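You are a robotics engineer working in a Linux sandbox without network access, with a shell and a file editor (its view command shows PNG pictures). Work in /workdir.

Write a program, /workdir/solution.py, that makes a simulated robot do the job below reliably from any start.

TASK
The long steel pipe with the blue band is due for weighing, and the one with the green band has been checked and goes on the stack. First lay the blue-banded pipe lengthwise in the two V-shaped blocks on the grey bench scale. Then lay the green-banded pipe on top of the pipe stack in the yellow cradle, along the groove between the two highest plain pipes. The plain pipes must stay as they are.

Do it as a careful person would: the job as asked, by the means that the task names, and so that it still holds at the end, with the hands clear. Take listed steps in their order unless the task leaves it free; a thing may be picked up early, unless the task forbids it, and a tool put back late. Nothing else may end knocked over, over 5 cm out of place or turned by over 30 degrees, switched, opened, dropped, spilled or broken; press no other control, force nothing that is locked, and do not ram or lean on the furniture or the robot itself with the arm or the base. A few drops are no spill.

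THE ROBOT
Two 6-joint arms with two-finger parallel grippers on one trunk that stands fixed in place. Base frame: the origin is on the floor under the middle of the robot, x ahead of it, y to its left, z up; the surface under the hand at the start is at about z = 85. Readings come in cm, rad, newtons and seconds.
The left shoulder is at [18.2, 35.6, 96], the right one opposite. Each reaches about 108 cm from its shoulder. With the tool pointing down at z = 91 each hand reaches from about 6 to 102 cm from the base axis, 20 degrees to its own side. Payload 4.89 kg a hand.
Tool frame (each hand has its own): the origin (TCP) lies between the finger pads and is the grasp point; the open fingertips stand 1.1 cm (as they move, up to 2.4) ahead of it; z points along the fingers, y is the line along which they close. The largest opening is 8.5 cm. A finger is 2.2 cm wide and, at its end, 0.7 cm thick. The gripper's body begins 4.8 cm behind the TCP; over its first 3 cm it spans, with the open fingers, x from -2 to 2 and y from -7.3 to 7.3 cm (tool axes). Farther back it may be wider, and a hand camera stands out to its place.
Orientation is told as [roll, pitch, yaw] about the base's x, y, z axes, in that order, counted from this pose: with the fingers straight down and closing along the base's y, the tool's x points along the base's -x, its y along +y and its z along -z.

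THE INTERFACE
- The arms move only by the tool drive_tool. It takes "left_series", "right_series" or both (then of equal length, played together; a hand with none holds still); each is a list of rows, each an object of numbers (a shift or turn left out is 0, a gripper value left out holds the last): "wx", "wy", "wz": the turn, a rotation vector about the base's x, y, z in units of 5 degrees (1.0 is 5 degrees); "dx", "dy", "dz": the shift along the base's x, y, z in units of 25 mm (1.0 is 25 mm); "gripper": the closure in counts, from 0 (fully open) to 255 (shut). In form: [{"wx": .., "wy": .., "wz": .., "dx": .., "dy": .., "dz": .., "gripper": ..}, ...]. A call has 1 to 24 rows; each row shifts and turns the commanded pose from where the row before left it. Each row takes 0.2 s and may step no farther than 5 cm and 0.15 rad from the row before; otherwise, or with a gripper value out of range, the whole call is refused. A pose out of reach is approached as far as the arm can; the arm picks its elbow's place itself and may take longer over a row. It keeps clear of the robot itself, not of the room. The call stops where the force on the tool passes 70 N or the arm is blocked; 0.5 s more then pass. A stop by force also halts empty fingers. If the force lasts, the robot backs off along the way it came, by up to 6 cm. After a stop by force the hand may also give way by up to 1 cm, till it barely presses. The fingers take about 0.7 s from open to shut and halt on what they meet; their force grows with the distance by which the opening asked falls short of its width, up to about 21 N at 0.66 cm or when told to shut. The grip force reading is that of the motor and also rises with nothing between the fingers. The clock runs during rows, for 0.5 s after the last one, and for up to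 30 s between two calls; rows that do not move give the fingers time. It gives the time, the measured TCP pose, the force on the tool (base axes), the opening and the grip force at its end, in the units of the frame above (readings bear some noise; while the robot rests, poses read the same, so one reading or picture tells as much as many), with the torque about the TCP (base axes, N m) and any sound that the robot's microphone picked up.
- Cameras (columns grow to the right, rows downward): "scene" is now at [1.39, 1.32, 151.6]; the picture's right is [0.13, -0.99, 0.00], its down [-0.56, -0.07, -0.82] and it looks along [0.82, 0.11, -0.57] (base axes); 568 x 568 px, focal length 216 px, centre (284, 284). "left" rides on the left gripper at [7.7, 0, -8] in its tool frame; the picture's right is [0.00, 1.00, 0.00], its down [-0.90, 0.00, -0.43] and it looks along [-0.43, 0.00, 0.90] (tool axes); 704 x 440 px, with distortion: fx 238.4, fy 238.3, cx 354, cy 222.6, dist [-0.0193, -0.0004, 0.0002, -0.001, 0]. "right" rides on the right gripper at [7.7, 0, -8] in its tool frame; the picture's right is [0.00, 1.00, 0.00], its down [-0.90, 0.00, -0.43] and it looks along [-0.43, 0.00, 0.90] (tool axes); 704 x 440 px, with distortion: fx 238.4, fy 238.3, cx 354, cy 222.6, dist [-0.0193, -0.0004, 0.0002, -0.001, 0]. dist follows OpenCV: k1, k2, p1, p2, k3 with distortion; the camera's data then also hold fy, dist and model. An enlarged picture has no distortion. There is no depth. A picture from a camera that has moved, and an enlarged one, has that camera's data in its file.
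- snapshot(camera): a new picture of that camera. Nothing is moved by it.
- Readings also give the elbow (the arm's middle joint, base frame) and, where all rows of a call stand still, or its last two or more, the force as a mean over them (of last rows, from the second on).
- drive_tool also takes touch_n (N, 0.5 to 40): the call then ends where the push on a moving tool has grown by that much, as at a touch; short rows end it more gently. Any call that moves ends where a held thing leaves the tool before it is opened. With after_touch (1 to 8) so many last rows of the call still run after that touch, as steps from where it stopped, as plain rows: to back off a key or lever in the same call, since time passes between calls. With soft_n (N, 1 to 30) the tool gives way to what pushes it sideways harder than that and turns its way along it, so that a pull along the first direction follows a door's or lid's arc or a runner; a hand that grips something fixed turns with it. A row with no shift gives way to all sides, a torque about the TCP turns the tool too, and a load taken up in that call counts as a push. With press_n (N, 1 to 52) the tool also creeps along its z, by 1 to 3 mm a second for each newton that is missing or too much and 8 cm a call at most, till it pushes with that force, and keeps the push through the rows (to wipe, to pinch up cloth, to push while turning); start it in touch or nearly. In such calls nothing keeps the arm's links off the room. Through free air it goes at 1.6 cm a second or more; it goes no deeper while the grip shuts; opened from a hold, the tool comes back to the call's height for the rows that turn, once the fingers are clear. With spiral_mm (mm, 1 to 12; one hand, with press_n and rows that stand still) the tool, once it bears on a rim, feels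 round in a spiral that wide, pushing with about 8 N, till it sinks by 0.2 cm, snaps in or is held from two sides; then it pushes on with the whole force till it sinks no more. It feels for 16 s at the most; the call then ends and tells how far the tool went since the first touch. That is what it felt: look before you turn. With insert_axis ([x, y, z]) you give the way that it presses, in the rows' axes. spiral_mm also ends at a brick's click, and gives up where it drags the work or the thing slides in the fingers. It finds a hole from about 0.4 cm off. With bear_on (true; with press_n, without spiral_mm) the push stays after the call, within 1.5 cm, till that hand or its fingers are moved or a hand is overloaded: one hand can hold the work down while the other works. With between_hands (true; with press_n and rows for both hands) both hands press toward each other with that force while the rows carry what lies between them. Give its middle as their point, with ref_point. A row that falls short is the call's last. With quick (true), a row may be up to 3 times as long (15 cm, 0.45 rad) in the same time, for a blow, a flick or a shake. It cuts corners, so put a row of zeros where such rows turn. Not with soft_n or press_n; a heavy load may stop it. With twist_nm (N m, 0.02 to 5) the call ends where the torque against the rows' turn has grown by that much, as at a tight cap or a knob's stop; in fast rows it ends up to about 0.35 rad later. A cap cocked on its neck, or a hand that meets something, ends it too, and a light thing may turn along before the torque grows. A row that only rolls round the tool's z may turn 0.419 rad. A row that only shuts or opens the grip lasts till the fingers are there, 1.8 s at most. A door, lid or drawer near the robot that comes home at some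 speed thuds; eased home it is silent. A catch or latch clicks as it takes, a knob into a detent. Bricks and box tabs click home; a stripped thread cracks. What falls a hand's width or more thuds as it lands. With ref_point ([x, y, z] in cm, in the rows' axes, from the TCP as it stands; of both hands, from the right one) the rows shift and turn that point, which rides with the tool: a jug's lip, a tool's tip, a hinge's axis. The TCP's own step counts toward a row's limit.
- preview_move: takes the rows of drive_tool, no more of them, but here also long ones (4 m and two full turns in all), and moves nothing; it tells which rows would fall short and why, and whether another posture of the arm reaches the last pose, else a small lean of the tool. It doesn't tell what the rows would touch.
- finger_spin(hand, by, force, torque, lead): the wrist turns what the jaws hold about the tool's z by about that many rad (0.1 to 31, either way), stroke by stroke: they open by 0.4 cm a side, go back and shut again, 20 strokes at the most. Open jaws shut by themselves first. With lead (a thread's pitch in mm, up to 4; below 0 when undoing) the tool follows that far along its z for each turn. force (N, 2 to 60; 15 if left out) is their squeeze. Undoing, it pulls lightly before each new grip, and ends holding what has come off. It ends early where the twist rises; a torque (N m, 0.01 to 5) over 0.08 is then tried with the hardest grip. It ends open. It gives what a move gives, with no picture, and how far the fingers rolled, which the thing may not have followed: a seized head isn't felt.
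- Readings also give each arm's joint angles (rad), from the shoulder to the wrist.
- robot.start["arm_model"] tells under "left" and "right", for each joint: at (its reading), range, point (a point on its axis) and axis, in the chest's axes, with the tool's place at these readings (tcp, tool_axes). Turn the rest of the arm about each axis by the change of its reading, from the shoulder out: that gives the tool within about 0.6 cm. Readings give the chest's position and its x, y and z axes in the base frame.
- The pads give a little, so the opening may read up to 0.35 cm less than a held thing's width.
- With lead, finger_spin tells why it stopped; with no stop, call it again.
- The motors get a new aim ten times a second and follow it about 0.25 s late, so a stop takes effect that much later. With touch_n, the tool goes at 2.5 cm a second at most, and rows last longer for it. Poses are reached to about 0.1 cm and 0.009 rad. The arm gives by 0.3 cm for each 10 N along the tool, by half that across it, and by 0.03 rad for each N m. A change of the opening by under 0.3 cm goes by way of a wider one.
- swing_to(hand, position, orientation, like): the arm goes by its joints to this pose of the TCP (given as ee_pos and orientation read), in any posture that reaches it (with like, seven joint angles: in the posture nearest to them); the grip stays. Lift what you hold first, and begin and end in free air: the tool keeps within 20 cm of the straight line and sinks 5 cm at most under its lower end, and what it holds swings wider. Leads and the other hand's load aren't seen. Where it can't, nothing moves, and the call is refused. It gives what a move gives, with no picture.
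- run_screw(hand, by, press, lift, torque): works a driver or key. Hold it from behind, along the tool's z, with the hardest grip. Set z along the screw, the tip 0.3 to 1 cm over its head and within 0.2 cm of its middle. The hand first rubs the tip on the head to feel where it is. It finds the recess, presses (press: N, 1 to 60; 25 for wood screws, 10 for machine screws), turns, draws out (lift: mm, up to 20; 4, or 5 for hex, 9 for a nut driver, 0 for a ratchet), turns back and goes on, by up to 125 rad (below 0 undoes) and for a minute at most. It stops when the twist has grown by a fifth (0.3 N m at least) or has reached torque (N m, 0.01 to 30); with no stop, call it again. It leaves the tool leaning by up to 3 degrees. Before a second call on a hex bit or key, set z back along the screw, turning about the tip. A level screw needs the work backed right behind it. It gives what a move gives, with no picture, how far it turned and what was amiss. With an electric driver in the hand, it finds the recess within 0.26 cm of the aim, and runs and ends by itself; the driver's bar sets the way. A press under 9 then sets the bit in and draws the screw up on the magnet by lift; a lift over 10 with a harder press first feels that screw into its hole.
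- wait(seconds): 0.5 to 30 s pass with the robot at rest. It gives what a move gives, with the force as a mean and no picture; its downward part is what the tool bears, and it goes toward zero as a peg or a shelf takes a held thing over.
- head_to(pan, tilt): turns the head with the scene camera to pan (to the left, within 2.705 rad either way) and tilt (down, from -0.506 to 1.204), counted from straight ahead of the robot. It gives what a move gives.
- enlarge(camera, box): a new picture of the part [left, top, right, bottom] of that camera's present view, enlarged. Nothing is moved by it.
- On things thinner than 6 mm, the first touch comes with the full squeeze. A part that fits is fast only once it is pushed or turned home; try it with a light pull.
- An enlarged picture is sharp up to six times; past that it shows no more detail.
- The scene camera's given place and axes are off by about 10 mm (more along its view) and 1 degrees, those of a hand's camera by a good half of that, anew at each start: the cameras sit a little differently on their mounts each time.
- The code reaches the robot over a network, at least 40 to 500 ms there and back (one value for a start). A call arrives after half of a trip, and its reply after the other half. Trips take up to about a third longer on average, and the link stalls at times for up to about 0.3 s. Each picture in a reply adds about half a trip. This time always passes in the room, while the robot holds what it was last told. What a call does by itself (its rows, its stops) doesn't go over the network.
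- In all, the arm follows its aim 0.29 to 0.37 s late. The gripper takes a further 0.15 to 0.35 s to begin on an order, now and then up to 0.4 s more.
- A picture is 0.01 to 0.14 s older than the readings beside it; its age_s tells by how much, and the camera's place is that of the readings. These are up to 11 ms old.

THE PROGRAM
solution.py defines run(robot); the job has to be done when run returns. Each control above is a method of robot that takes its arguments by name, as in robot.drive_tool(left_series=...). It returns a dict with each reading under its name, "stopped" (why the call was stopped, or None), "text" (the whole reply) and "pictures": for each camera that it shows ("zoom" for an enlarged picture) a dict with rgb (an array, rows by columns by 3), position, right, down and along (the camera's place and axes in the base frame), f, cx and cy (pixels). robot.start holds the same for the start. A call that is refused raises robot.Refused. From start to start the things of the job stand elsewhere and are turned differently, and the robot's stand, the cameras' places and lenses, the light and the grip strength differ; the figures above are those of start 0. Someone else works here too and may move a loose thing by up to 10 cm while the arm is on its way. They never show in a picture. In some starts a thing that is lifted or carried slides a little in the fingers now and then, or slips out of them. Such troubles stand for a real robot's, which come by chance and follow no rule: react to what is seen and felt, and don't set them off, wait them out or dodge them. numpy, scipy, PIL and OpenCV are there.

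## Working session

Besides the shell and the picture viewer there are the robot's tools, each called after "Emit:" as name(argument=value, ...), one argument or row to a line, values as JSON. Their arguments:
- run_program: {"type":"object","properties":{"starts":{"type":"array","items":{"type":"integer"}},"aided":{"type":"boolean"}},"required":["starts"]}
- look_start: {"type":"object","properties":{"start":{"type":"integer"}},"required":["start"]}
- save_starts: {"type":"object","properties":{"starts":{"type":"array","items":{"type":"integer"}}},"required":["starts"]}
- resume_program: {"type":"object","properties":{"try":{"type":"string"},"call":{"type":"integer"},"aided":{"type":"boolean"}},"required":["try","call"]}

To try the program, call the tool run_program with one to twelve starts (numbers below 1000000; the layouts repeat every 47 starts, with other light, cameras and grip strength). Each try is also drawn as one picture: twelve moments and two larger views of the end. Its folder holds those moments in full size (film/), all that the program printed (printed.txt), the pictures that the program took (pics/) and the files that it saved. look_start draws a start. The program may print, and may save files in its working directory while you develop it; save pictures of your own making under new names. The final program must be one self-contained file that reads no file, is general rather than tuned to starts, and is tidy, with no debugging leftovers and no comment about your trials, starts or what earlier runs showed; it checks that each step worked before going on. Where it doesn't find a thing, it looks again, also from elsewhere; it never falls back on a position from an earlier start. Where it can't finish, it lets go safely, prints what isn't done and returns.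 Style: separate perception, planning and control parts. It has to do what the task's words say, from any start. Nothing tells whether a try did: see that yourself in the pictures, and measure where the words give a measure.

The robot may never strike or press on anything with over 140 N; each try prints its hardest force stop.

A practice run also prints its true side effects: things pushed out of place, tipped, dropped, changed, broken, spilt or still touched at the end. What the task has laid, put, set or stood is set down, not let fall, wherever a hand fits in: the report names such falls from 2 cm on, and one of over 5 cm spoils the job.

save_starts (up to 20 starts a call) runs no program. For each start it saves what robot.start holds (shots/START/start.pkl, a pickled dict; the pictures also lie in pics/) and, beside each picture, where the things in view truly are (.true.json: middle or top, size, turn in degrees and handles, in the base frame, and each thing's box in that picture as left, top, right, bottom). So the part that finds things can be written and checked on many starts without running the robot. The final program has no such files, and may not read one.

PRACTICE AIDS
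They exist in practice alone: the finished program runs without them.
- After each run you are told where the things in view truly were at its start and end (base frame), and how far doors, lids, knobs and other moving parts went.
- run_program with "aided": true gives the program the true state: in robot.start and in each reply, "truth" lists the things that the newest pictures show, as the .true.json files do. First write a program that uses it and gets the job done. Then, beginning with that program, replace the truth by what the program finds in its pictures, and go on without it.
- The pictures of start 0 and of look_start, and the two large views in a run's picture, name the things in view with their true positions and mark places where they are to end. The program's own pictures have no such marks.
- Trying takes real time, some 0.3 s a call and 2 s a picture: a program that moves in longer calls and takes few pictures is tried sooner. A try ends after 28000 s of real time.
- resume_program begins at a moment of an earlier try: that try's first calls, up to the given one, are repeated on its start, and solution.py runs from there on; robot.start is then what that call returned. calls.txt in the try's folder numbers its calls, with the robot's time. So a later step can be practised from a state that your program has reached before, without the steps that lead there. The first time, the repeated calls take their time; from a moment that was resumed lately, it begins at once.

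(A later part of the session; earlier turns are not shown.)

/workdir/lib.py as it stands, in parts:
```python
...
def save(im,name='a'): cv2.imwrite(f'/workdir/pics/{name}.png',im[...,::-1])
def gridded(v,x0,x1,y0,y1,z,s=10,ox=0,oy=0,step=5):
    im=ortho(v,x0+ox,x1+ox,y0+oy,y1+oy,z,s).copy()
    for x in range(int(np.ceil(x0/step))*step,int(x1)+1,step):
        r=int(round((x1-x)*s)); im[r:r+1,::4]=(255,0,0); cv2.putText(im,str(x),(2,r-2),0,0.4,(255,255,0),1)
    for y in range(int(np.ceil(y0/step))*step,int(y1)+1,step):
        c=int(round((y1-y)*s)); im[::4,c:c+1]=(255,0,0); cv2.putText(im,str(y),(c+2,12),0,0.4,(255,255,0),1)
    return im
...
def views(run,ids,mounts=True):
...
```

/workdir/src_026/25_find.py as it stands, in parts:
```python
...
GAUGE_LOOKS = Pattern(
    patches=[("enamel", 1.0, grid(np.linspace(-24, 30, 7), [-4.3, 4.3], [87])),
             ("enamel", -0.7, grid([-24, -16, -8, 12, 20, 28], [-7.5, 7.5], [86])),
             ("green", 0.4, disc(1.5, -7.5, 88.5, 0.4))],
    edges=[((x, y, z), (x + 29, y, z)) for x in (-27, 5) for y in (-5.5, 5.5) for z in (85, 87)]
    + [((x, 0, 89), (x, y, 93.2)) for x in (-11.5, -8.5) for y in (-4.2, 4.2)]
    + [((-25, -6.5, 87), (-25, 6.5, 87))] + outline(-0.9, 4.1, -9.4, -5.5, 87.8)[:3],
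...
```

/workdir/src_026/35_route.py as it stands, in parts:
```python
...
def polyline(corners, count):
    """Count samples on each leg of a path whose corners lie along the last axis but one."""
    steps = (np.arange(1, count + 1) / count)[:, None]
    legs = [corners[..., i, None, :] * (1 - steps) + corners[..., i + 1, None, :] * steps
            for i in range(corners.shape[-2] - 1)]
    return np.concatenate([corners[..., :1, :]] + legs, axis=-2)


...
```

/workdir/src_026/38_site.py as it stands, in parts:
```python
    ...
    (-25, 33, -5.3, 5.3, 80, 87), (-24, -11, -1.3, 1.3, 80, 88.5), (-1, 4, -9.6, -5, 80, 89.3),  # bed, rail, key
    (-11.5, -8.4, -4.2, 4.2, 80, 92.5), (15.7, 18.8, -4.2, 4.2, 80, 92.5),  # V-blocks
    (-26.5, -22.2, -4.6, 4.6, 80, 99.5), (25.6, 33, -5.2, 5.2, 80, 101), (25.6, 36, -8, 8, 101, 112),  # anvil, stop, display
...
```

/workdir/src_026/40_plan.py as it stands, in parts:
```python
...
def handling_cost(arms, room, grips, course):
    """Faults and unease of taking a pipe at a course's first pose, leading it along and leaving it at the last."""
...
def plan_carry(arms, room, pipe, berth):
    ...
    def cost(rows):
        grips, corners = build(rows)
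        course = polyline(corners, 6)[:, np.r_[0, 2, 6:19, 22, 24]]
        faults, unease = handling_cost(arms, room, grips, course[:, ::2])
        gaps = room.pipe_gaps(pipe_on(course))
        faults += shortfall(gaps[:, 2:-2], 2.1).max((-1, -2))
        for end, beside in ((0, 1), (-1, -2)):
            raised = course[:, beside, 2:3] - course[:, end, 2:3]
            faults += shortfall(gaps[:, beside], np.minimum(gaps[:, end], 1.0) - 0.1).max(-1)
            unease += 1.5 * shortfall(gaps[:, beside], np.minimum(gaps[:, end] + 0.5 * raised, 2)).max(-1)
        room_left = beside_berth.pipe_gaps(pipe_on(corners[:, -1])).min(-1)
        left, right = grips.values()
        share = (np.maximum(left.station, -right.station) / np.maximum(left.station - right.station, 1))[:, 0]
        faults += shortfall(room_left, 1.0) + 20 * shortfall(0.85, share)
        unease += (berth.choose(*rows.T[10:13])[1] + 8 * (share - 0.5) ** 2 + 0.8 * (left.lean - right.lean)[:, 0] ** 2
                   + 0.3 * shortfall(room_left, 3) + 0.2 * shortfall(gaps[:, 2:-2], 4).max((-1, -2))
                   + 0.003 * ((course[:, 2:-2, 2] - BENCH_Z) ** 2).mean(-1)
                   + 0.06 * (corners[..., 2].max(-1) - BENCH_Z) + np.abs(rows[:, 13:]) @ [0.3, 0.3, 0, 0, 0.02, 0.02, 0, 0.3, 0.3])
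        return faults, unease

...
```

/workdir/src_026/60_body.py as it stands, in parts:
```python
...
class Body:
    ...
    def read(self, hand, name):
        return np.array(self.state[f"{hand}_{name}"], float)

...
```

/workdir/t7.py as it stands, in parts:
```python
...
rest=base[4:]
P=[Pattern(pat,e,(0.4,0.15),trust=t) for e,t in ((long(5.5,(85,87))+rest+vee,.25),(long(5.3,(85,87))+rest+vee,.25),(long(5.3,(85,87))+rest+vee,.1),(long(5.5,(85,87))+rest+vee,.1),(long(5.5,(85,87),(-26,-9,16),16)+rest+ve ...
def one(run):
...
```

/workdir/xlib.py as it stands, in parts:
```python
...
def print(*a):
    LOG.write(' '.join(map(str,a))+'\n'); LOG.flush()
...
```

```bash
cd /workdir; python - <<'E'
s=open('src/40_plan.py').read()
s=s.replace('''        course = polyline(corners, 6)[:, np.r_[0, 2, 6:19, 22, 24]]
        faults, unease = handling_cost(arms, room, grips, course[:, ::2])
''','''        way = polyline(corners, 6)
        faults, unease = handling_cost(arms, room, grips, way[:, np.r_[0, 1, 2:25:2]])
        course = way[:, np.r_[0, 2, 6:19, 22, 24]]
''')
open('src/40_plan.py','w').write(s)
E
time python t10.py
```

```text
14 f0.00 u6.8 slant -0.61 0.00 lift 18 closing 0.10 0.31 s4 l42 s-9 l9
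9 f0.00 u5.6 slant -0.44 -0.07 lift 18 closing 0.07 0.00 s19 l27 s-5 l6
10 f0.00 u1.7 slant 0.18 0.70 lift 6 closing 0.00 0.00 s16 l-0 s-16 l-0
16 f0.00 u4.4 slant -0.06 0.70 lift 8 closing 0.00 0.00 s7 l26 s-9 l-12
24 f0.00 u5.2 slant -0.61 -0.38 lift 12 closing 0.00 0.00 s19 l27 s-5 l5
28 f0.00 u3.2 slant -0.50 0.67 lift 11 closing 0.00 0.00 s19 l17 s-7 l12
30 f0.00 u3.8 slant -0.42 -0.15 lift 13 closing 0.00 0.00 s19 l12 s-7 l6
35 f0.00 u6.1 slant 0.19 0.70 lift 8 closing 0.00 0.00 s13 l12 s-11 l-13
46 f0.00 u6.9 slant -0.34 -0.02 lift 13 closing 0.02 0.00 s19 l33 s-4 l14
4 f0.00 u1.8 slant -0.00 0.00 lift 10 closing 0.00 0.00 s17 l-11 s-17 l-5
12 f0.00 u4.0 slant -0.45 0.30 lift 13 closing 0.00 0.00 s9 l40 s-7 l8
21 f0.00 u5.2 slant -0.46 0.33 lift 13 closing 0.00 0.00 s9 l39 s-6 l8
39 f0.00 u5.1 slant -0.44 0.32 lift 13 closing 0.00 0.00 s9 l39 s-6 l8
22 f0.00 u4.2 slant 0.33 0.70 lift 6 closing 0.00 0.00 s5 l26 s-9 l-3
real	0m41.530s
user	1m15.604s
sys	0m0.429s
```

```bash
cd /workdir; cat > e4.py <<'E'
exec(open('lib.py').read())
V=[v for v in views('runs/020_start13',range(8)) if v.hand=='right']
print([v.origin.round() for v in V])
ims=[np.vstack([gridded(v,11,24,-7,7,92.5,s=18,ox=81,oy=-25,step=2),gridded(v,-29,-4,-7,7,92.5,s=18,ox=81,oy=-25,step=2)]) for v in V]
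save(np.hstack(ims))
E
python e4.py
```

```text
[array([ 42., -38., 126.]), array([ 66., -60., 129.]), array([ 68., -38., 131.]), array([ 66., -16., 129.])]
```

View /workdir/pics/a.png

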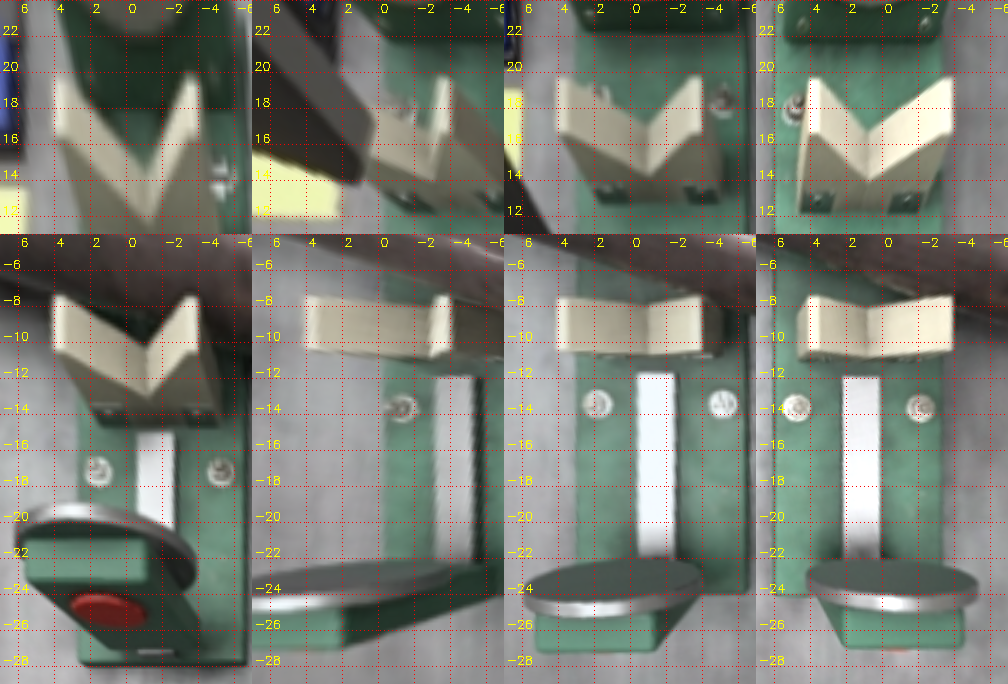

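```bash
cd /workdir; python - <<'E'
s=open('src/25_find.py').read()
s=s.replace("for x in (-11.5, -8.5) for y in (-4.2, 4.2)]","for x in (-10.5, -7.5) for y in (-4.2, 4.2)]")
open('src/25_find.py','w').write(s)
s=open('src/38_site.py').read()
s=s.replace("(-11.5, -8.4, -4.2, 4.2, 80, 92.5), (15.7, 18.8, -4.2, 4.2, 80, 92.5)","(-10.7, -7.3, -4.2, 4.2, 80, 92.6), (16.3, 19.8, -4.2, 4.2, 80, 92.6)")
open('src/38_site.py','w').write(s)
s=open('t7.py').read()
a=s.index('P=[Pattern'); b=s.index('def one')
s=s[:a]+'P=[GAUGE_LOOKS]\n'+s[b:]
open('t7.py','w').write(s)
E
python t7.py; python t10.py; python t8.py | grep -E "^(swing|park|direct)"
```

```text
54
0 [-0.12 -0.16  0.28  0.92  0.44] [0.17 0.17 0.47 0.12 0.03] [-0.72 -0.49 -0.58  0.73  0.37] [0.13 0.32 1.44 1.23 0.53] 019_start24
14 f0.68 u5.7 slant -0.60 0.03 lift 18 closing 0.39 0.55 s16 l29 s-10 l19
9 f0.00 u6.3 slant -0.44 -0.07 lift 18 closing 0.07 0.00 s19 l27 s-6 l7
10 f0.00 u1.7 slant 0.10 0.70 lift 8 closing 0.00 0.00 s15 l-0 s-15 l-0
16 f0.00 u4.7 slant -0.06 0.70 lift 8 closing 0.00 0.00 s6 l25 s-9 l-12
24 f0.00 u4.7 slant -0.21 -0.45 lift 4 closing 0.00 0.00 s19 l26 s-5 l6
28 f0.00 u3.2 slant -0.50 0.66 lift 11 closing 0.00 0.00 s19 l17 s-7 l11
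30 f0.00 u3.9 slant -0.43 -0.20 lift 11 closing 0.00 0.00 s19 l12 s-7 l6
35 f0.00 u5.7 slant 0.19 0.70 lift 8 closing 0.00 0.00 s12 l15 s-9 l-10
46 f0.00 u7.0 slant -0.33 -0.00 lift 13 closing 0.00 0.00 s19 l33 s-3 l9
4 f0.00 u2.4 slant 0.22 -0.00 lift 10 closing 0.00 0.00 s18 l-14 s-18 l-8
12 f0.00 u4.2 slant -0.46 0.30 lift 13 closing 0.00 0.00 s8 l42 s-7 l12
21 f0.00 u5.4 slant -0.50 0.69 lift 12 closing 0.00 0.00 s8 l44 s-6 l14
39 f0.00 u5.4 slant -0.45 0.33 lift 13 closing 0.00 0.00 s8 l43 s-6 l14
22 f0.00 u5.1 slant 0.29 0.62 lift 7 closing 0.00 0.00 s12 l19 s-9 l-8
direct f2.15 u7.8 14s l s19 l43 p1 f1 t0 r s-7 l15 p-2 f1 t1 goal [ 60.    1.4  88.8 120.3   0.  -28.4] z [ 88.8 104.6  96.   95.   88.8]
swing f0.83 u6.2 2s r s19 l-4 p0 f1 t0 goal [ 84.5 -30.   90.8 115.2   0.    0. ] z [88.8 95.9 95.9 95.9 95.9 95.9 95.9 91.6 90.8]
park f0.00 u2.4 5s l s13 l-31 p0 f0 t1 r s-13 l-31 p-0 f0 t0 goal [72.6 -0.  88.8 90.   0.  34.3] z [90.8 95.9 95.9 95.7 88.8]
```

```bash
cd /workdir; python final.py; cp solution.py clean_029.py; rm -rf src_029; cp -r src src_029
```

```text
lines 1504 longest 132
unused []
undefined []
```

Emit:
run_program(
  starts=[480,481,482,483,484,485,486,487,488,489,490,491],
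)

```text
start 480: the program ran to its end; ended at 621 s after 239 calls; force stops 0; side effects: none; picture: runs/029_start480/film.png
truly, at the start (base frame, cm): blue-marked steel pipe middle [75.8, 40.0, 110.9], turned -90.0 degrees; scale cradle top [81.3, -50.5, 92.3], turned -90.0 degrees; green-marked steel pipe middle [58.7, -24.8, 93.5], turned 56.0 degrees; pipe stack top top [76.0, 40.0, 107.1], turned -90.0 degrees
truly, at the end (base frame, cm): blue-marked steel pipe middle [81.0, -50.5, 96.2], turned 90.0 degrees; scale cradle top [81.3, -50.5, 92.3], turned -90.0 degrees; green-marked steel pipe middle [76.4, 40.0, 110.9], turned -90.0 degrees
truly, parts that move: gauge anvil slides from 0 (shut) to 62 (open) mm: -0 at the start, -0 to -0 on the way, -0 at the end; gauge power key slides from 0 (shut) to 4 (open) mm: -0 at the start, -0 to -0 on the way, -0 at the end; tare key slides from 0 (shut) to 4 (open) mm: -0 at the start, -0 to -0 on the way, -0 at the end; scale power key slides from 0 (shut) to 4 (open) mm: -0 at the start, -0 to -0 on the way, -0 at the end; degreaser spray trigger turns from 0 (shut) to 20 (open) degrees: -0 at the start, -0 to -0 on the way, -0 at the end; left bench drawer slides from 0 (shut) to 340 (open) mm: 0 at the start, 0 to 0 on the way, 0 at the end; deburrer hood turns from 0 (shut) to 100 (open) degrees: -0 at the start, -0 to -0 on the way, -0 at the end; wire wheel turns from 0 (shut) to 360 (open) degrees: 0 at the start, 0 to 0 on the way, 0 at the end
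Done: the blue pipe lies in the scale's V-blocks and the green one on the stack.

start 481: the program ran to its end; ended at 507 s after 207 calls; force stops 0; side effects: none; picture: runs/029_start481/film.png
truly, at the start (base frame, cm): blue-marked steel pipe middle [75.8, 45.0, 110.9], turned -90.0 degrees; scale cradle top [63.9, -45.5, 92.3], turned -90.0 degrees; green-marked steel pipe middle [79.8, -25.0, 94.4], turned -90.0 degrees; pipe stack top top [76.0, 45.0, 107.1], turned -90.0 degrees
truly, at the end (base frame, cm): blue-marked steel pipe middle [63.7, -45.5, 96.2], turned 90.0 degrees; scale cradle top [63.9, -45.5, 92.3], turned -90.0 degrees; green-marked steel pipe middle [75.9, 45.0, 111.0], turned 90.0 degrees; scale power key middle [49.4, -62.0, 89.6], slid to -0.0 (shut 0.0, open 0.4); tare key middle [49.4, -58.0, 89.6], slid to -0.0 (shut 0.0, open 0.4)
truly, parts that move: gauge anvil slides from 0 (shut) to 62 (open) mm: -0 at the start, -0 to -0 on the way, -0 at the end; tare key slides from 0 (shut) to 4 (open) mm: -0 at the start, -0 to -0 on the way, -0 at the end; scale power key slides from 0 (shut) to 4 (open) mm: -0 at the start, -0 to -0 on the way, -0 at the end; gauge power key slides from 0 (shut) to 4 (open) mm: -0 at the start, -0 to -0 on the way, -0 at the end; degreaser spray trigger turns from 0 (shut) to 20 (open) degrees: -0 at the start, -0 to -0 on the way, -0 at the end; left bench drawer slides from 0 (shut) to 340 (open) mm: 0 at the start, 0 to 0 on the way, 0 at the end; deburrer hood turns from 0 (shut) to 100 (open) degrees: -0 at the start, -0 to -0 on the way, -0 at the end; deburrer switch turns from -9 (shut) to 9 (open) degrees: -9 at the start, -9 to -9 on the way, -9 at the end
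Done: the blue pipe lies in the scale's V-blocks and the green one on the stack.

start 482: the program ran to its end; ended at 495 s after 202 calls; force stops 0; side effects: none; picture: runs/029_start482/film.png
truly, at the start (base frame, cm): blue-marked steel pipe middle [75.8, 40.0, 110.9], turned -90.0 degrees; scale cradle top [62.3, -50.5, 92.3], turned -90.0 degrees; green-marked steel pipe middle [79.8, -30.0, 94.4], turned -90.0 degrees; pipe stack top top [76.0, 40.0, 107.1], turned -90.0 degrees; gauge anvil middle [52.0, -30.0, 93.0], slid to -0.0 (shut 0.0, open 6.2)
truly, at the end (base frame, cm): blue-marked steel pipe middle [62.6, -50.5, 96.2], turned 90.0 degrees; scale cradle top [62.3, -50.5, 92.3], turned -90.0 degrees; green-marked steel pipe middle [76.1, 40.0, 111.0], turned 90.0 degrees; tare key middle [47.8, -63.0, 89.6], slid to -0.0 (shut 0.0, open 0.4); scale power key middle [47.8, -67.0, 89.6], slid to -0.0 (shut 0.0, open 0.4)
truly, parts that move: gauge anvil slides from 0 (shut) to 62 (open) mm: -0 at the start, -0 to -0 on the way, -0 at the end; tare key slides from 0 (shut) to 4 (open) mm: -0 at the start, -0 to -0 on the way, -0 at the end; gauge power key slides from 0 (shut) to 4 (open) mm: -0 at the start, -0 to -0 on the way, -0 at the end; scale power key slides from 0 (shut) to 4 (open) mm: -0 at the start, -0 to -0 on the way, -0 at the end; degreaser spray trigger turns from 0 (shut) to 20 (open) degrees: -0 at the start, -0 to -0 on the way, -0 at the end; left bench drawer slides from 0 (shut) to 340 (open) mm: 0 at the start, 0 to 0 on the way, 0 at the end; deburrer hood turns from 0 (shut) to 100 (open) degrees: -0 at the start, -0 to -0 on the way, -0 at the end; right bench drawer slides from 0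 (shut) to 340 (open) mm: 0 at the start, 0 to 0 on the way, 0 at the end
Done: the blue pipe lies in the scale's V-blocks and the green one on the stack.

start 483: the program ran to its end; ended at 623 s after 245 calls; force stops 0; side effects: none; picture: runs/029_start483/film.png
truly, at the start (base frame, cm): blue-marked steel pipe middle [80.8, 45.0, 110.9], turned -90.0 degrees; scale cradle top [79.0, -52.5, 92.3], turned -90.0 degrees; green-marked steel pipe middle [79.3, -23.9, 90.4], turned -20.0 degrees; gauge anvil middle [57.0, -25.0, 93.0], slid to -0.0 (shut 0.0, open 6.2)
truly, at the end (base frame, cm): blue-marked steel pipe middle [78.9, -52.5, 96.2], turned 90.0 degrees; scale cradle top [79.0, -52.5, 92.3], turned -90.0 degrees; green-marked steel pipe middle [81.0, 45.0, 111.0], turned -90.0 degrees
truly, parts that move: gauge anvil slides from 0 (shut) to 62 (open) mm: -0 at the start, -0 to -0 on the way, -0 at the end; tare key slides from 0 (shut) to 4 (open) mm: -0 at the start, -0 to -0 on the way, -0 at the end; scale power key slides from 0 (shut) to 4 (open) mm: -0 at the start, -0 to -0 on the way, -0 at the end; gauge power key slides from 0 (shut) to 4 (open) mm: -0 at the start, -0 to -0 on the way, -0 at the end; degreaser spray trigger turns from 0 (shut) to 20 (open) degrees: -0 at the start, -0 to -0 on the way, -0 at the end; left bench drawer slides from 0 (shut) to 340 (open) mm: 0 at the start, 0 to 0 on the way, 0 at the end; deburrer hood turns from 0 (shut) to 100 (open) degrees: -0 at the start, -0 to -0 on the way, -0 at the end; deburrer switch turns from -9 (shut) to 9 (open) degrees: -9 at the start, -9 to -9 on the way, -9 at the end
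Done: the blue pipe lies in the scale's V-blocks and the green one on the stack.

start 484: the program ran to its end; ended at 590 s after 238 calls; force stops 0; side effects: none; picture: runs/029_start484/film.png
truly, at the start (base frame, cm): blue-marked steel pipe middle [75.8, 40.0, 110.9], turned -90.0 degrees; scale cradle top [63.7, -50.9, 92.3], turned -90.0 degrees; green-marked steel pipe middle [79.4, -34.5, 92.6], turned 116.0 degrees; pipe stack top top [76.0, 40.0, 107.1], turned -90.0 degrees; gauge anvil middle [52.0, -30.0, 93.0], slid to -0.0 (shut 0.0, open 6.2)
truly, at the end (base frame, cm): blue-marked steel pipe middle [63.8, -50.9, 96.2], turned 90.0 degrees; scale cradle top [63.7, -50.9, 92.3], turned -90.0 degrees; green-marked steel pipe middle [76.1, 40.0, 110.9], turned -90.0 degrees; tare key middle [49.2, -63.5, 89.6], slid to -0.0 (shut 0.0, open 0.4); scale power key middle [49.3, -67.5, 89.6], slid to -0.0 (shut 0.0, open 0.4)
truly, parts that move: gauge anvil slides from 0 (shut) to 62 (open) mm: -0 at the start, -0 to -0 on the way, -0 at the end; tare key slides from 0 (shut) to 4 (open) mm: -0 at the start, -0 to -0 on the way, -0 at the end; scale power key slides from 0 (shut) to 4 (open) mm: -0 at the start, -0 to -0 on the way, -0 at the end; gauge power key slides from 0 (shut) to 4 (open) mm: 3.3 at the start, -0 to 3.3 on the way, -0 at the end; degreaser spray trigger turns from 0 (shut) to 20 (open) degrees: -0 at the start, -0 to -0 on the way, -0 at the end; left bench drawer slides from 0 (shut) to 340 (open) mm: 0 at the start, 0 to 0 on the way, 0 at the end; deburrer hood turns from 0 (shut) to 100 (open) degrees: -0 at the start, -0 to -0 on the way, -0 at the end; deburrer switch turns from -9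 (shut) to 9 (open) degrees: -9 at the start, -9 to -9 on the way, -9 at the end
Looking again: the pipe does not hang as it should.
Done: the blue pipe lies in the scale's V-blocks and the green one on the stack.

start 485: the program ran to its end; ended at 639 s after 225 calls; force stops 0; side effects: none; picture: runs/029_start485/film.png
truly, at the start (base frame, cm): blue-marked steel pipe middle [75.8, 45.0, 110.9], turned -90.0 degrees; scale cradle top [87.4, -45.5, 92.3], turned -90.0 degrees; green-marked steel pipe middle [79.8, -25.0, 94.4], turned -90.0 degrees; pipe stack top top [76.0, 45.0, 107.1], turned -90.0 degrees; gauge anvil middle [52.0, -25.0, 93.0], slid to -0.0 (shut 0.0, open 6.2)
truly, at the end (base frame, cm): blue-marked steel pipe middle [86.6, -45.5, 96.2], turned 90.0 degrees; scale cradle top [87.4, -45.5, 92.3], turned -90.0 degrees; green-marked steel pipe middle [76.3, 45.0, 111.0], turned 90.0 degrees
truly, parts that move: gauge anvil slides from 0 (shut) to 62 (open) mm: -0 at the start, -0 to -0 on the way, -0 at the end; gauge power key slides from 0 (shut) to 4 (open) mm: -0 at the start, -0 to -0 on the way, -0 at the end; tare key slides from 0 (shut) to 4 (open) mm: -0 at the start, -0 to -0 on the way, -0 at the end; scale power key slides from 0 (shut) to 4 (open) mm: -0 at the start, -0 to -0 on the way, -0 at the end; left bench drawer slides from 0 (shut) to 340 (open) mm: 0 at the start, 0 to 0 on the way, 0 at the end; deburrer hood turns from 0 (shut) to 100 (open) degrees: -0 at the start, -0 to -0 on the way, -0 at the end; degreaser spray trigger turns from 0 (shut) to 20 (open) degrees: -0 at the start, -0 to -0 on the way, -0 at the end; wire wheel turns from 0 (shut) to 360 (open) degrees: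 0 at the start, 0 to 0 on the way, 0 at the end
Done: the blue pipe lies in the scale's V-blocks and the green one on the stack.

start 486: the program ran to its end; ended at 613 s after 255 calls; force stops 0; side effects: none; picture: runs/029_start486/film.png
truly, at the start (base frame, cm): blue-marked steel pipe middle [75.8, 40.0, 110.9], turned -90.0 degrees; scale cradle top [86.2, -50.5, 92.3], turned -90.0 degrees; green-marked steel pipe middle [78.0, -28.1, 95.4], turned 97.0 degrees; gauge anvil middle [52.0, -30.0, 93.0], slid to -0.0 (shut 0.0, open 6.2)
truly, at the end (base frame, cm): blue-marked steel pipe middle [86.6, -50.4, 96.2], turned 89.0 degrees; scale cradle top [86.5, -50.4, 92.3], turned -91.0 degrees; green-marked steel pipe middle [75.9, 40.0, 110.9], turned -90.0 degrees
truly, parts that move: gauge anvil slides from 0 (shut) to 62 (open) mm: -0 at the start, -0 to -0 on the way, -0 at the end; gauge power key slides from 0 (shut) to 4 (open) mm: -0 at the start, -0 to -0 on the way, -0 at the end; tare key slides from 0 (shut) to 4 (open) mm: -0 at the start, -0 to -0 on the way, -0 at the end; scale power key slides from 0 (shut) to 4 (open) mm: -0 at the start, -0 to -0 on the way, -0 at the end; left bench drawer slides from 0 (shut) to 340 (open) mm: 0 at the start, 0 to 0 on the way, 0 at the end; deburrer hood turns from 0 (shut) to 100 (open) degrees: -0 at the start, -0 to -0 on the way, -0 at the end; degreaser spray trigger turns from 0 (shut) to 20 (open) degrees: -0 at the start, -0 to -0 on the way, -0 at the end; wire wheel turns from 0 (shut) to 360 (open) degrees: 0 at the start, 0 to 0 on the way, 0 at the end
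Done: the blue pipe lies in the scale's V-blocks and the green one on the stack.

start 487: the program ran to its end; ended at 548 s after 233 calls; force stops 0; side effects: none; picture: runs/029_start487/film.png
truly, at the start (base frame, cm): blue-marked steel pipe middle [75.8, 40.0, 110.9], turned -90.0 degrees; scale cradle top [82.6, -50.5, 92.3], turned -90.0 degrees; green-marked steel pipe middle [79.8, -30.0, 94.4], turned -90.0 degrees; gauge anvil middle [52.0, -30.0, 93.0], slid to -0.0 (shut 0.0, open 6.2)
truly, at the end (base frame, cm): blue-marked steel pipe middle [82.6, -50.5, 96.2], turned 90.0 degrees; scale cradle top [82.6, -50.5, 92.3], turned -90.0 degrees; green-marked steel pipe middle [76.1, 40.0, 110.9], turned 90.0 degrees
truly, parts that move: gauge anvil slides from 0 (shut) to 62 (open) mm: -0 at the start, -0 to -0 on the way, -0 at the end; gauge power key slides from 0 (shut) to 4 (open) mm: -0 at the start, -0 to -0 on the way, -0 at the end; tare key slides from 0 (shut) to 4 (open) mm: -0 at the start, -0 to -0 on the way, -0 at the end; scale power key slides from 0 (shut) to 4 (open) mm: -0 at the start, -0 to -0 on the way, -0 at the end; degreaser spray trigger turns from 0 (shut) to 20 (open) degrees: -0 at the start, -0 to -0 on the way, -0 at the end; left bench drawer slides from 0 (shut) to 340 (open) mm: 0 at the start, 0 to 0 on the way, 0 at the end; deburrer hood turns from 0 (shut) to 100 (open) degrees: -0 at the start, -0 to -0 on the way, -0 at the end; wire wheel turns from 0 (shut) to 360 (open) degrees: 0 at the start, 0 to 0 on the way, 0 at the end
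Done: the blue pipe lies in the scale's V-blocks and the green one on the stack.

start 488: the program ran to its end; ended at 479 s after 204 calls; force stops 2, the hardest at 70 N; side effects: none; picture: runs/029_start488/film.png
truly, at the start (base frame, cm): blue-marked steel pipe middle [80.8, 45.0, 110.9], turned -90.0 degrees; scale cradle top [62.0, -45.5, 92.3], turned -90.0 degrees; green-marked steel pipe middle [83.9, -25.0, 94.4], turned 90.0 degrees; pipe stack top top [81.0, 45.0, 107.1], turned -90.0 degrees
truly, at the end (base frame, cm): blue-marked steel pipe middle [62.8, -45.5, 96.2], turned 90.0 degrees; scale cradle top [62.0, -45.5, 92.3], turned -90.0 degrees; green-marked steel pipe middle [80.8, 45.0, 111.0], turned -90.0 degrees; scale power key middle [47.5, -62.0, 89.6], slid to -0.0 (shut 0.0, open 0.4); tare key middle [47.5, -58.0, 89.6], slid to -0.0 (shut 0.0, open 0.4)
truly, parts that move: gauge anvil slides from 0 (shut) to 62 (open) mm: -0 at the start, -0 to -0 on the way, -0 at the end; tare key slides from 0 (shut) to 4 (open) mm: -0 at the start, -0 to -0 on the way, -0 at the end; scale power key slides from 0 (shut) to 4 (open) mm: -0 at the start, -0 to -0 on the way, -0 at the end; gauge power key slides from 0 (shut) to 4 (open) mm: -0 at the start, -0 to -0 on the way, -0 at the end; left bench drawer slides from 0 (shut) to 340 (open) mm: 0 at the start, 0 to 0 on the way, 0 at the end; right bench drawer slides from 0 (shut) to 340 (open) mm: 0 at the start, 0 to 0 on the way, 0 at the end; deburrer switch turns from -9 (shut) to 9 (open) degrees: -9 at the start, -9 to -9 on the way, -9 at the end; deburrer hood turns from 0 (shut) to 100 (open) degrees: -0 at the start, -0 to -0 on the way, -0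 at the end
Done: the blue pipe lies in the scale's V-blocks and the green one on the stack.

start 489: the program ran to its end; ended at 533 s after 221 calls; force stops 0; side effects: none; picture: runs/029_start489/film.png
truly, at the start (base frame, cm): blue-marked steel pipe middle [75.8, 45.0, 110.9], turned -90.0 degrees; scale cradle top [54.4, -45.5, 92.3], turned -90.0 degrees; green-marked steel pipe middle [72.4, -25.3, 90.5], turned 31.0 degrees; gauge anvil middle [52.0, -25.0, 93.0], slid to -0.0 (shut 0.0, open 6.2)
truly, at the end (base frame, cm): blue-marked steel pipe middle [54.3, -45.5, 96.2], turned 90.0 degrees; green-marked steel pipe middle [76.0, 45.0, 111.0], turned -90.0 degrees; scale power key middle [39.9, -62.0, 89.6], slid to -0.0 (shut 0.0, open 0.4); tare key middle [39.9, -58.0, 89.6], slid to -0.0 (shut 0.0, open 0.4); bench scale middle [52.4, -52.0, 89.6], turned -90.0 degrees
truly, parts that move: gauge anvil slides from 0 (shut) to 62 (open) mm: -0 at the start, -0 to -0 on the way, -0 at the end; tare key slides from 0 (shut) to 4 (open) mm: -0 at the start, -0 to -0 on the way, -0 at the end; scale power key slides from 0 (shut) to 4 (open) mm: -0 at the start, -0 to -0 on the way, -0 at the end; deburrer hood turns from 0 (shut) to 100 (open) degrees: -0 at the start, -0 to -0 on the way, -0 at the end; gauge power key slides from 0 (shut) to 4 (open) mm: -0 at the start, -0 to -0 on the way, -0 at the end; degreaser spray trigger turns from 0 (shut) to 20 (open) degrees: -0 at the start, -0 to -0 on the way, -0 at the end; left bench drawer slides from 0 (shut) to 340 (open) mm: 0 at the start, 0 to 0 on the way, 0 at the end; right bench drawer slides from 0 (shut) to 340 (open) mm: 0 at the start, 0 to 0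 on the way, 0 at the end
Done: the blue pipe lies in the scale's V-blocks and the green one on the stack.

start 490: the program ran to its end; ended at 601 s after 228 calls; force stops 0; side effects: none; picture: runs/029_start490/film.png
truly, at the start (base frame, cm): blue-marked steel pipe middle [75.8, 45.0, 110.9], turned -90.0 degrees; scale cradle top [86.8, -45.5, 92.3], turned -90.0 degrees; green-marked steel pipe middle [79.8, -25.0, 94.4], turned -90.0 degrees; pipe stack top top [76.0, 45.0, 107.1], turned -90.0 degrees; gauge anvil middle [52.0, -25.0, 93.0], slid to -0.0 (shut 0.0, open 6.2)
truly, at the end (base frame, cm): blue-marked steel pipe middle [86.1, -45.5, 96.2], turned 90.0 degrees; scale cradle top [86.8, -45.5, 92.3], turned -90.0 degrees; green-marked steel pipe middle [75.8, 45.0, 111.0], turned 90.0 degrees
truly, parts that move: gauge anvil slides from 0 (shut) to 62 (open) mm: -0 at the start, -0 to -0 on the way, -0 at the end; gauge power key slides from 0 (shut) to 4 (open) mm: -0 at the start, -0 to -0 on the way, -0 at the end; tare key slides from 0 (shut) to 4 (open) mm: -0 at the start, -0 to -0 on the way, -0 at the end; scale power key slides from 0 (shut) to 4 (open) mm: -0 at the start, -0 to -0 on the way, -0 at the end; left bench drawer slides from 0 (shut) to 340 (open) mm: 0 at the start, 0 to 0 on the way, 0 at the end; deburrer hood turns from 0 (shut) to 100 (open) degrees: -0 at the start, -0 to -0 on the way, -0 at the end; degreaser spray trigger turns from 0 (shut) to 20 (open) degrees: -0 at the start, -0 to -0 on the way, -0 at the end; wire wheel turns from 0 (shut) to 360 (open) degrees: 0 at the start, 0 to 0 on the way, 0 at the end
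Done: the blue pipe lies in the scale's V-blocks and the green one on the stack.

start 491: the program ran to its end; ended at 562 s after 217 calls; force stops 0; side effects: none; picture: runs/029_start491/film.png
truly, at the start (base frame, cm): blue-marked steel pipe middle [80.8, 40.0, 110.9], turned -90.0 degrees; scale cradle top [67.4, -50.5, 92.3], turned -90.0 degrees; green-marked steel pipe middle [84.8, -30.0, 94.4], turned -90.0 degrees; pipe stack top top [81.0, 40.0, 107.1], turned -90.0 degrees
truly, at the end (base frame, cm): blue-marked steel pipe middle [67.4, -50.5, 96.2], turned 90.0 degrees; green-marked steel pipe middle [81.2, 40.0, 111.0], turned 90.0 degrees; tare key middle [52.9, -63.0, 89.6], slid to -0.0 (shut 0.0, open 0.4); scale power key middle [52.9, -67.0, 89.6], slid to -0.0 (shut 0.0, open 0.4)
truly, parts that move: gauge anvil slides from 0 (shut) to 62 (open) mm: -0 at the start, -0 to -0 on the way, -0 at the end; tare key slides from 0 (shut) to 4 (open) mm: -0 at the start, -0 to -0 on the way, -0 at the end; scale power key slides from 0 (shut) to 4 (open) mm: -0 at the start, -0 to -0 on the way, -0 at the end; gauge power key slides from 0 (shut) to 4 (open) mm: -0 at the start, -0 to -0 on the way, -0 at the end; left bench drawer slides from 0 (shut) to 340 (open) mm: 0 at the start, 0 to 0 on the way, 0 at the end; deburrer hood turns from 0 (shut) to 100 (open) degrees: -0 at the start, -0 to -0 on the way, -0 at the end; deburrer switch turns from -9 (shut) to 9 (open) degrees: -9 at the start, -9 to -9 on the way, -9 at the end; right bench drawer slides from 0 (shut) to 340 (open) mm: 0 at the start, 0 to 0 on the way, 0 at the end
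Done: the blue pipe lies in the scale's V-blocks and the green one on the stack.
```

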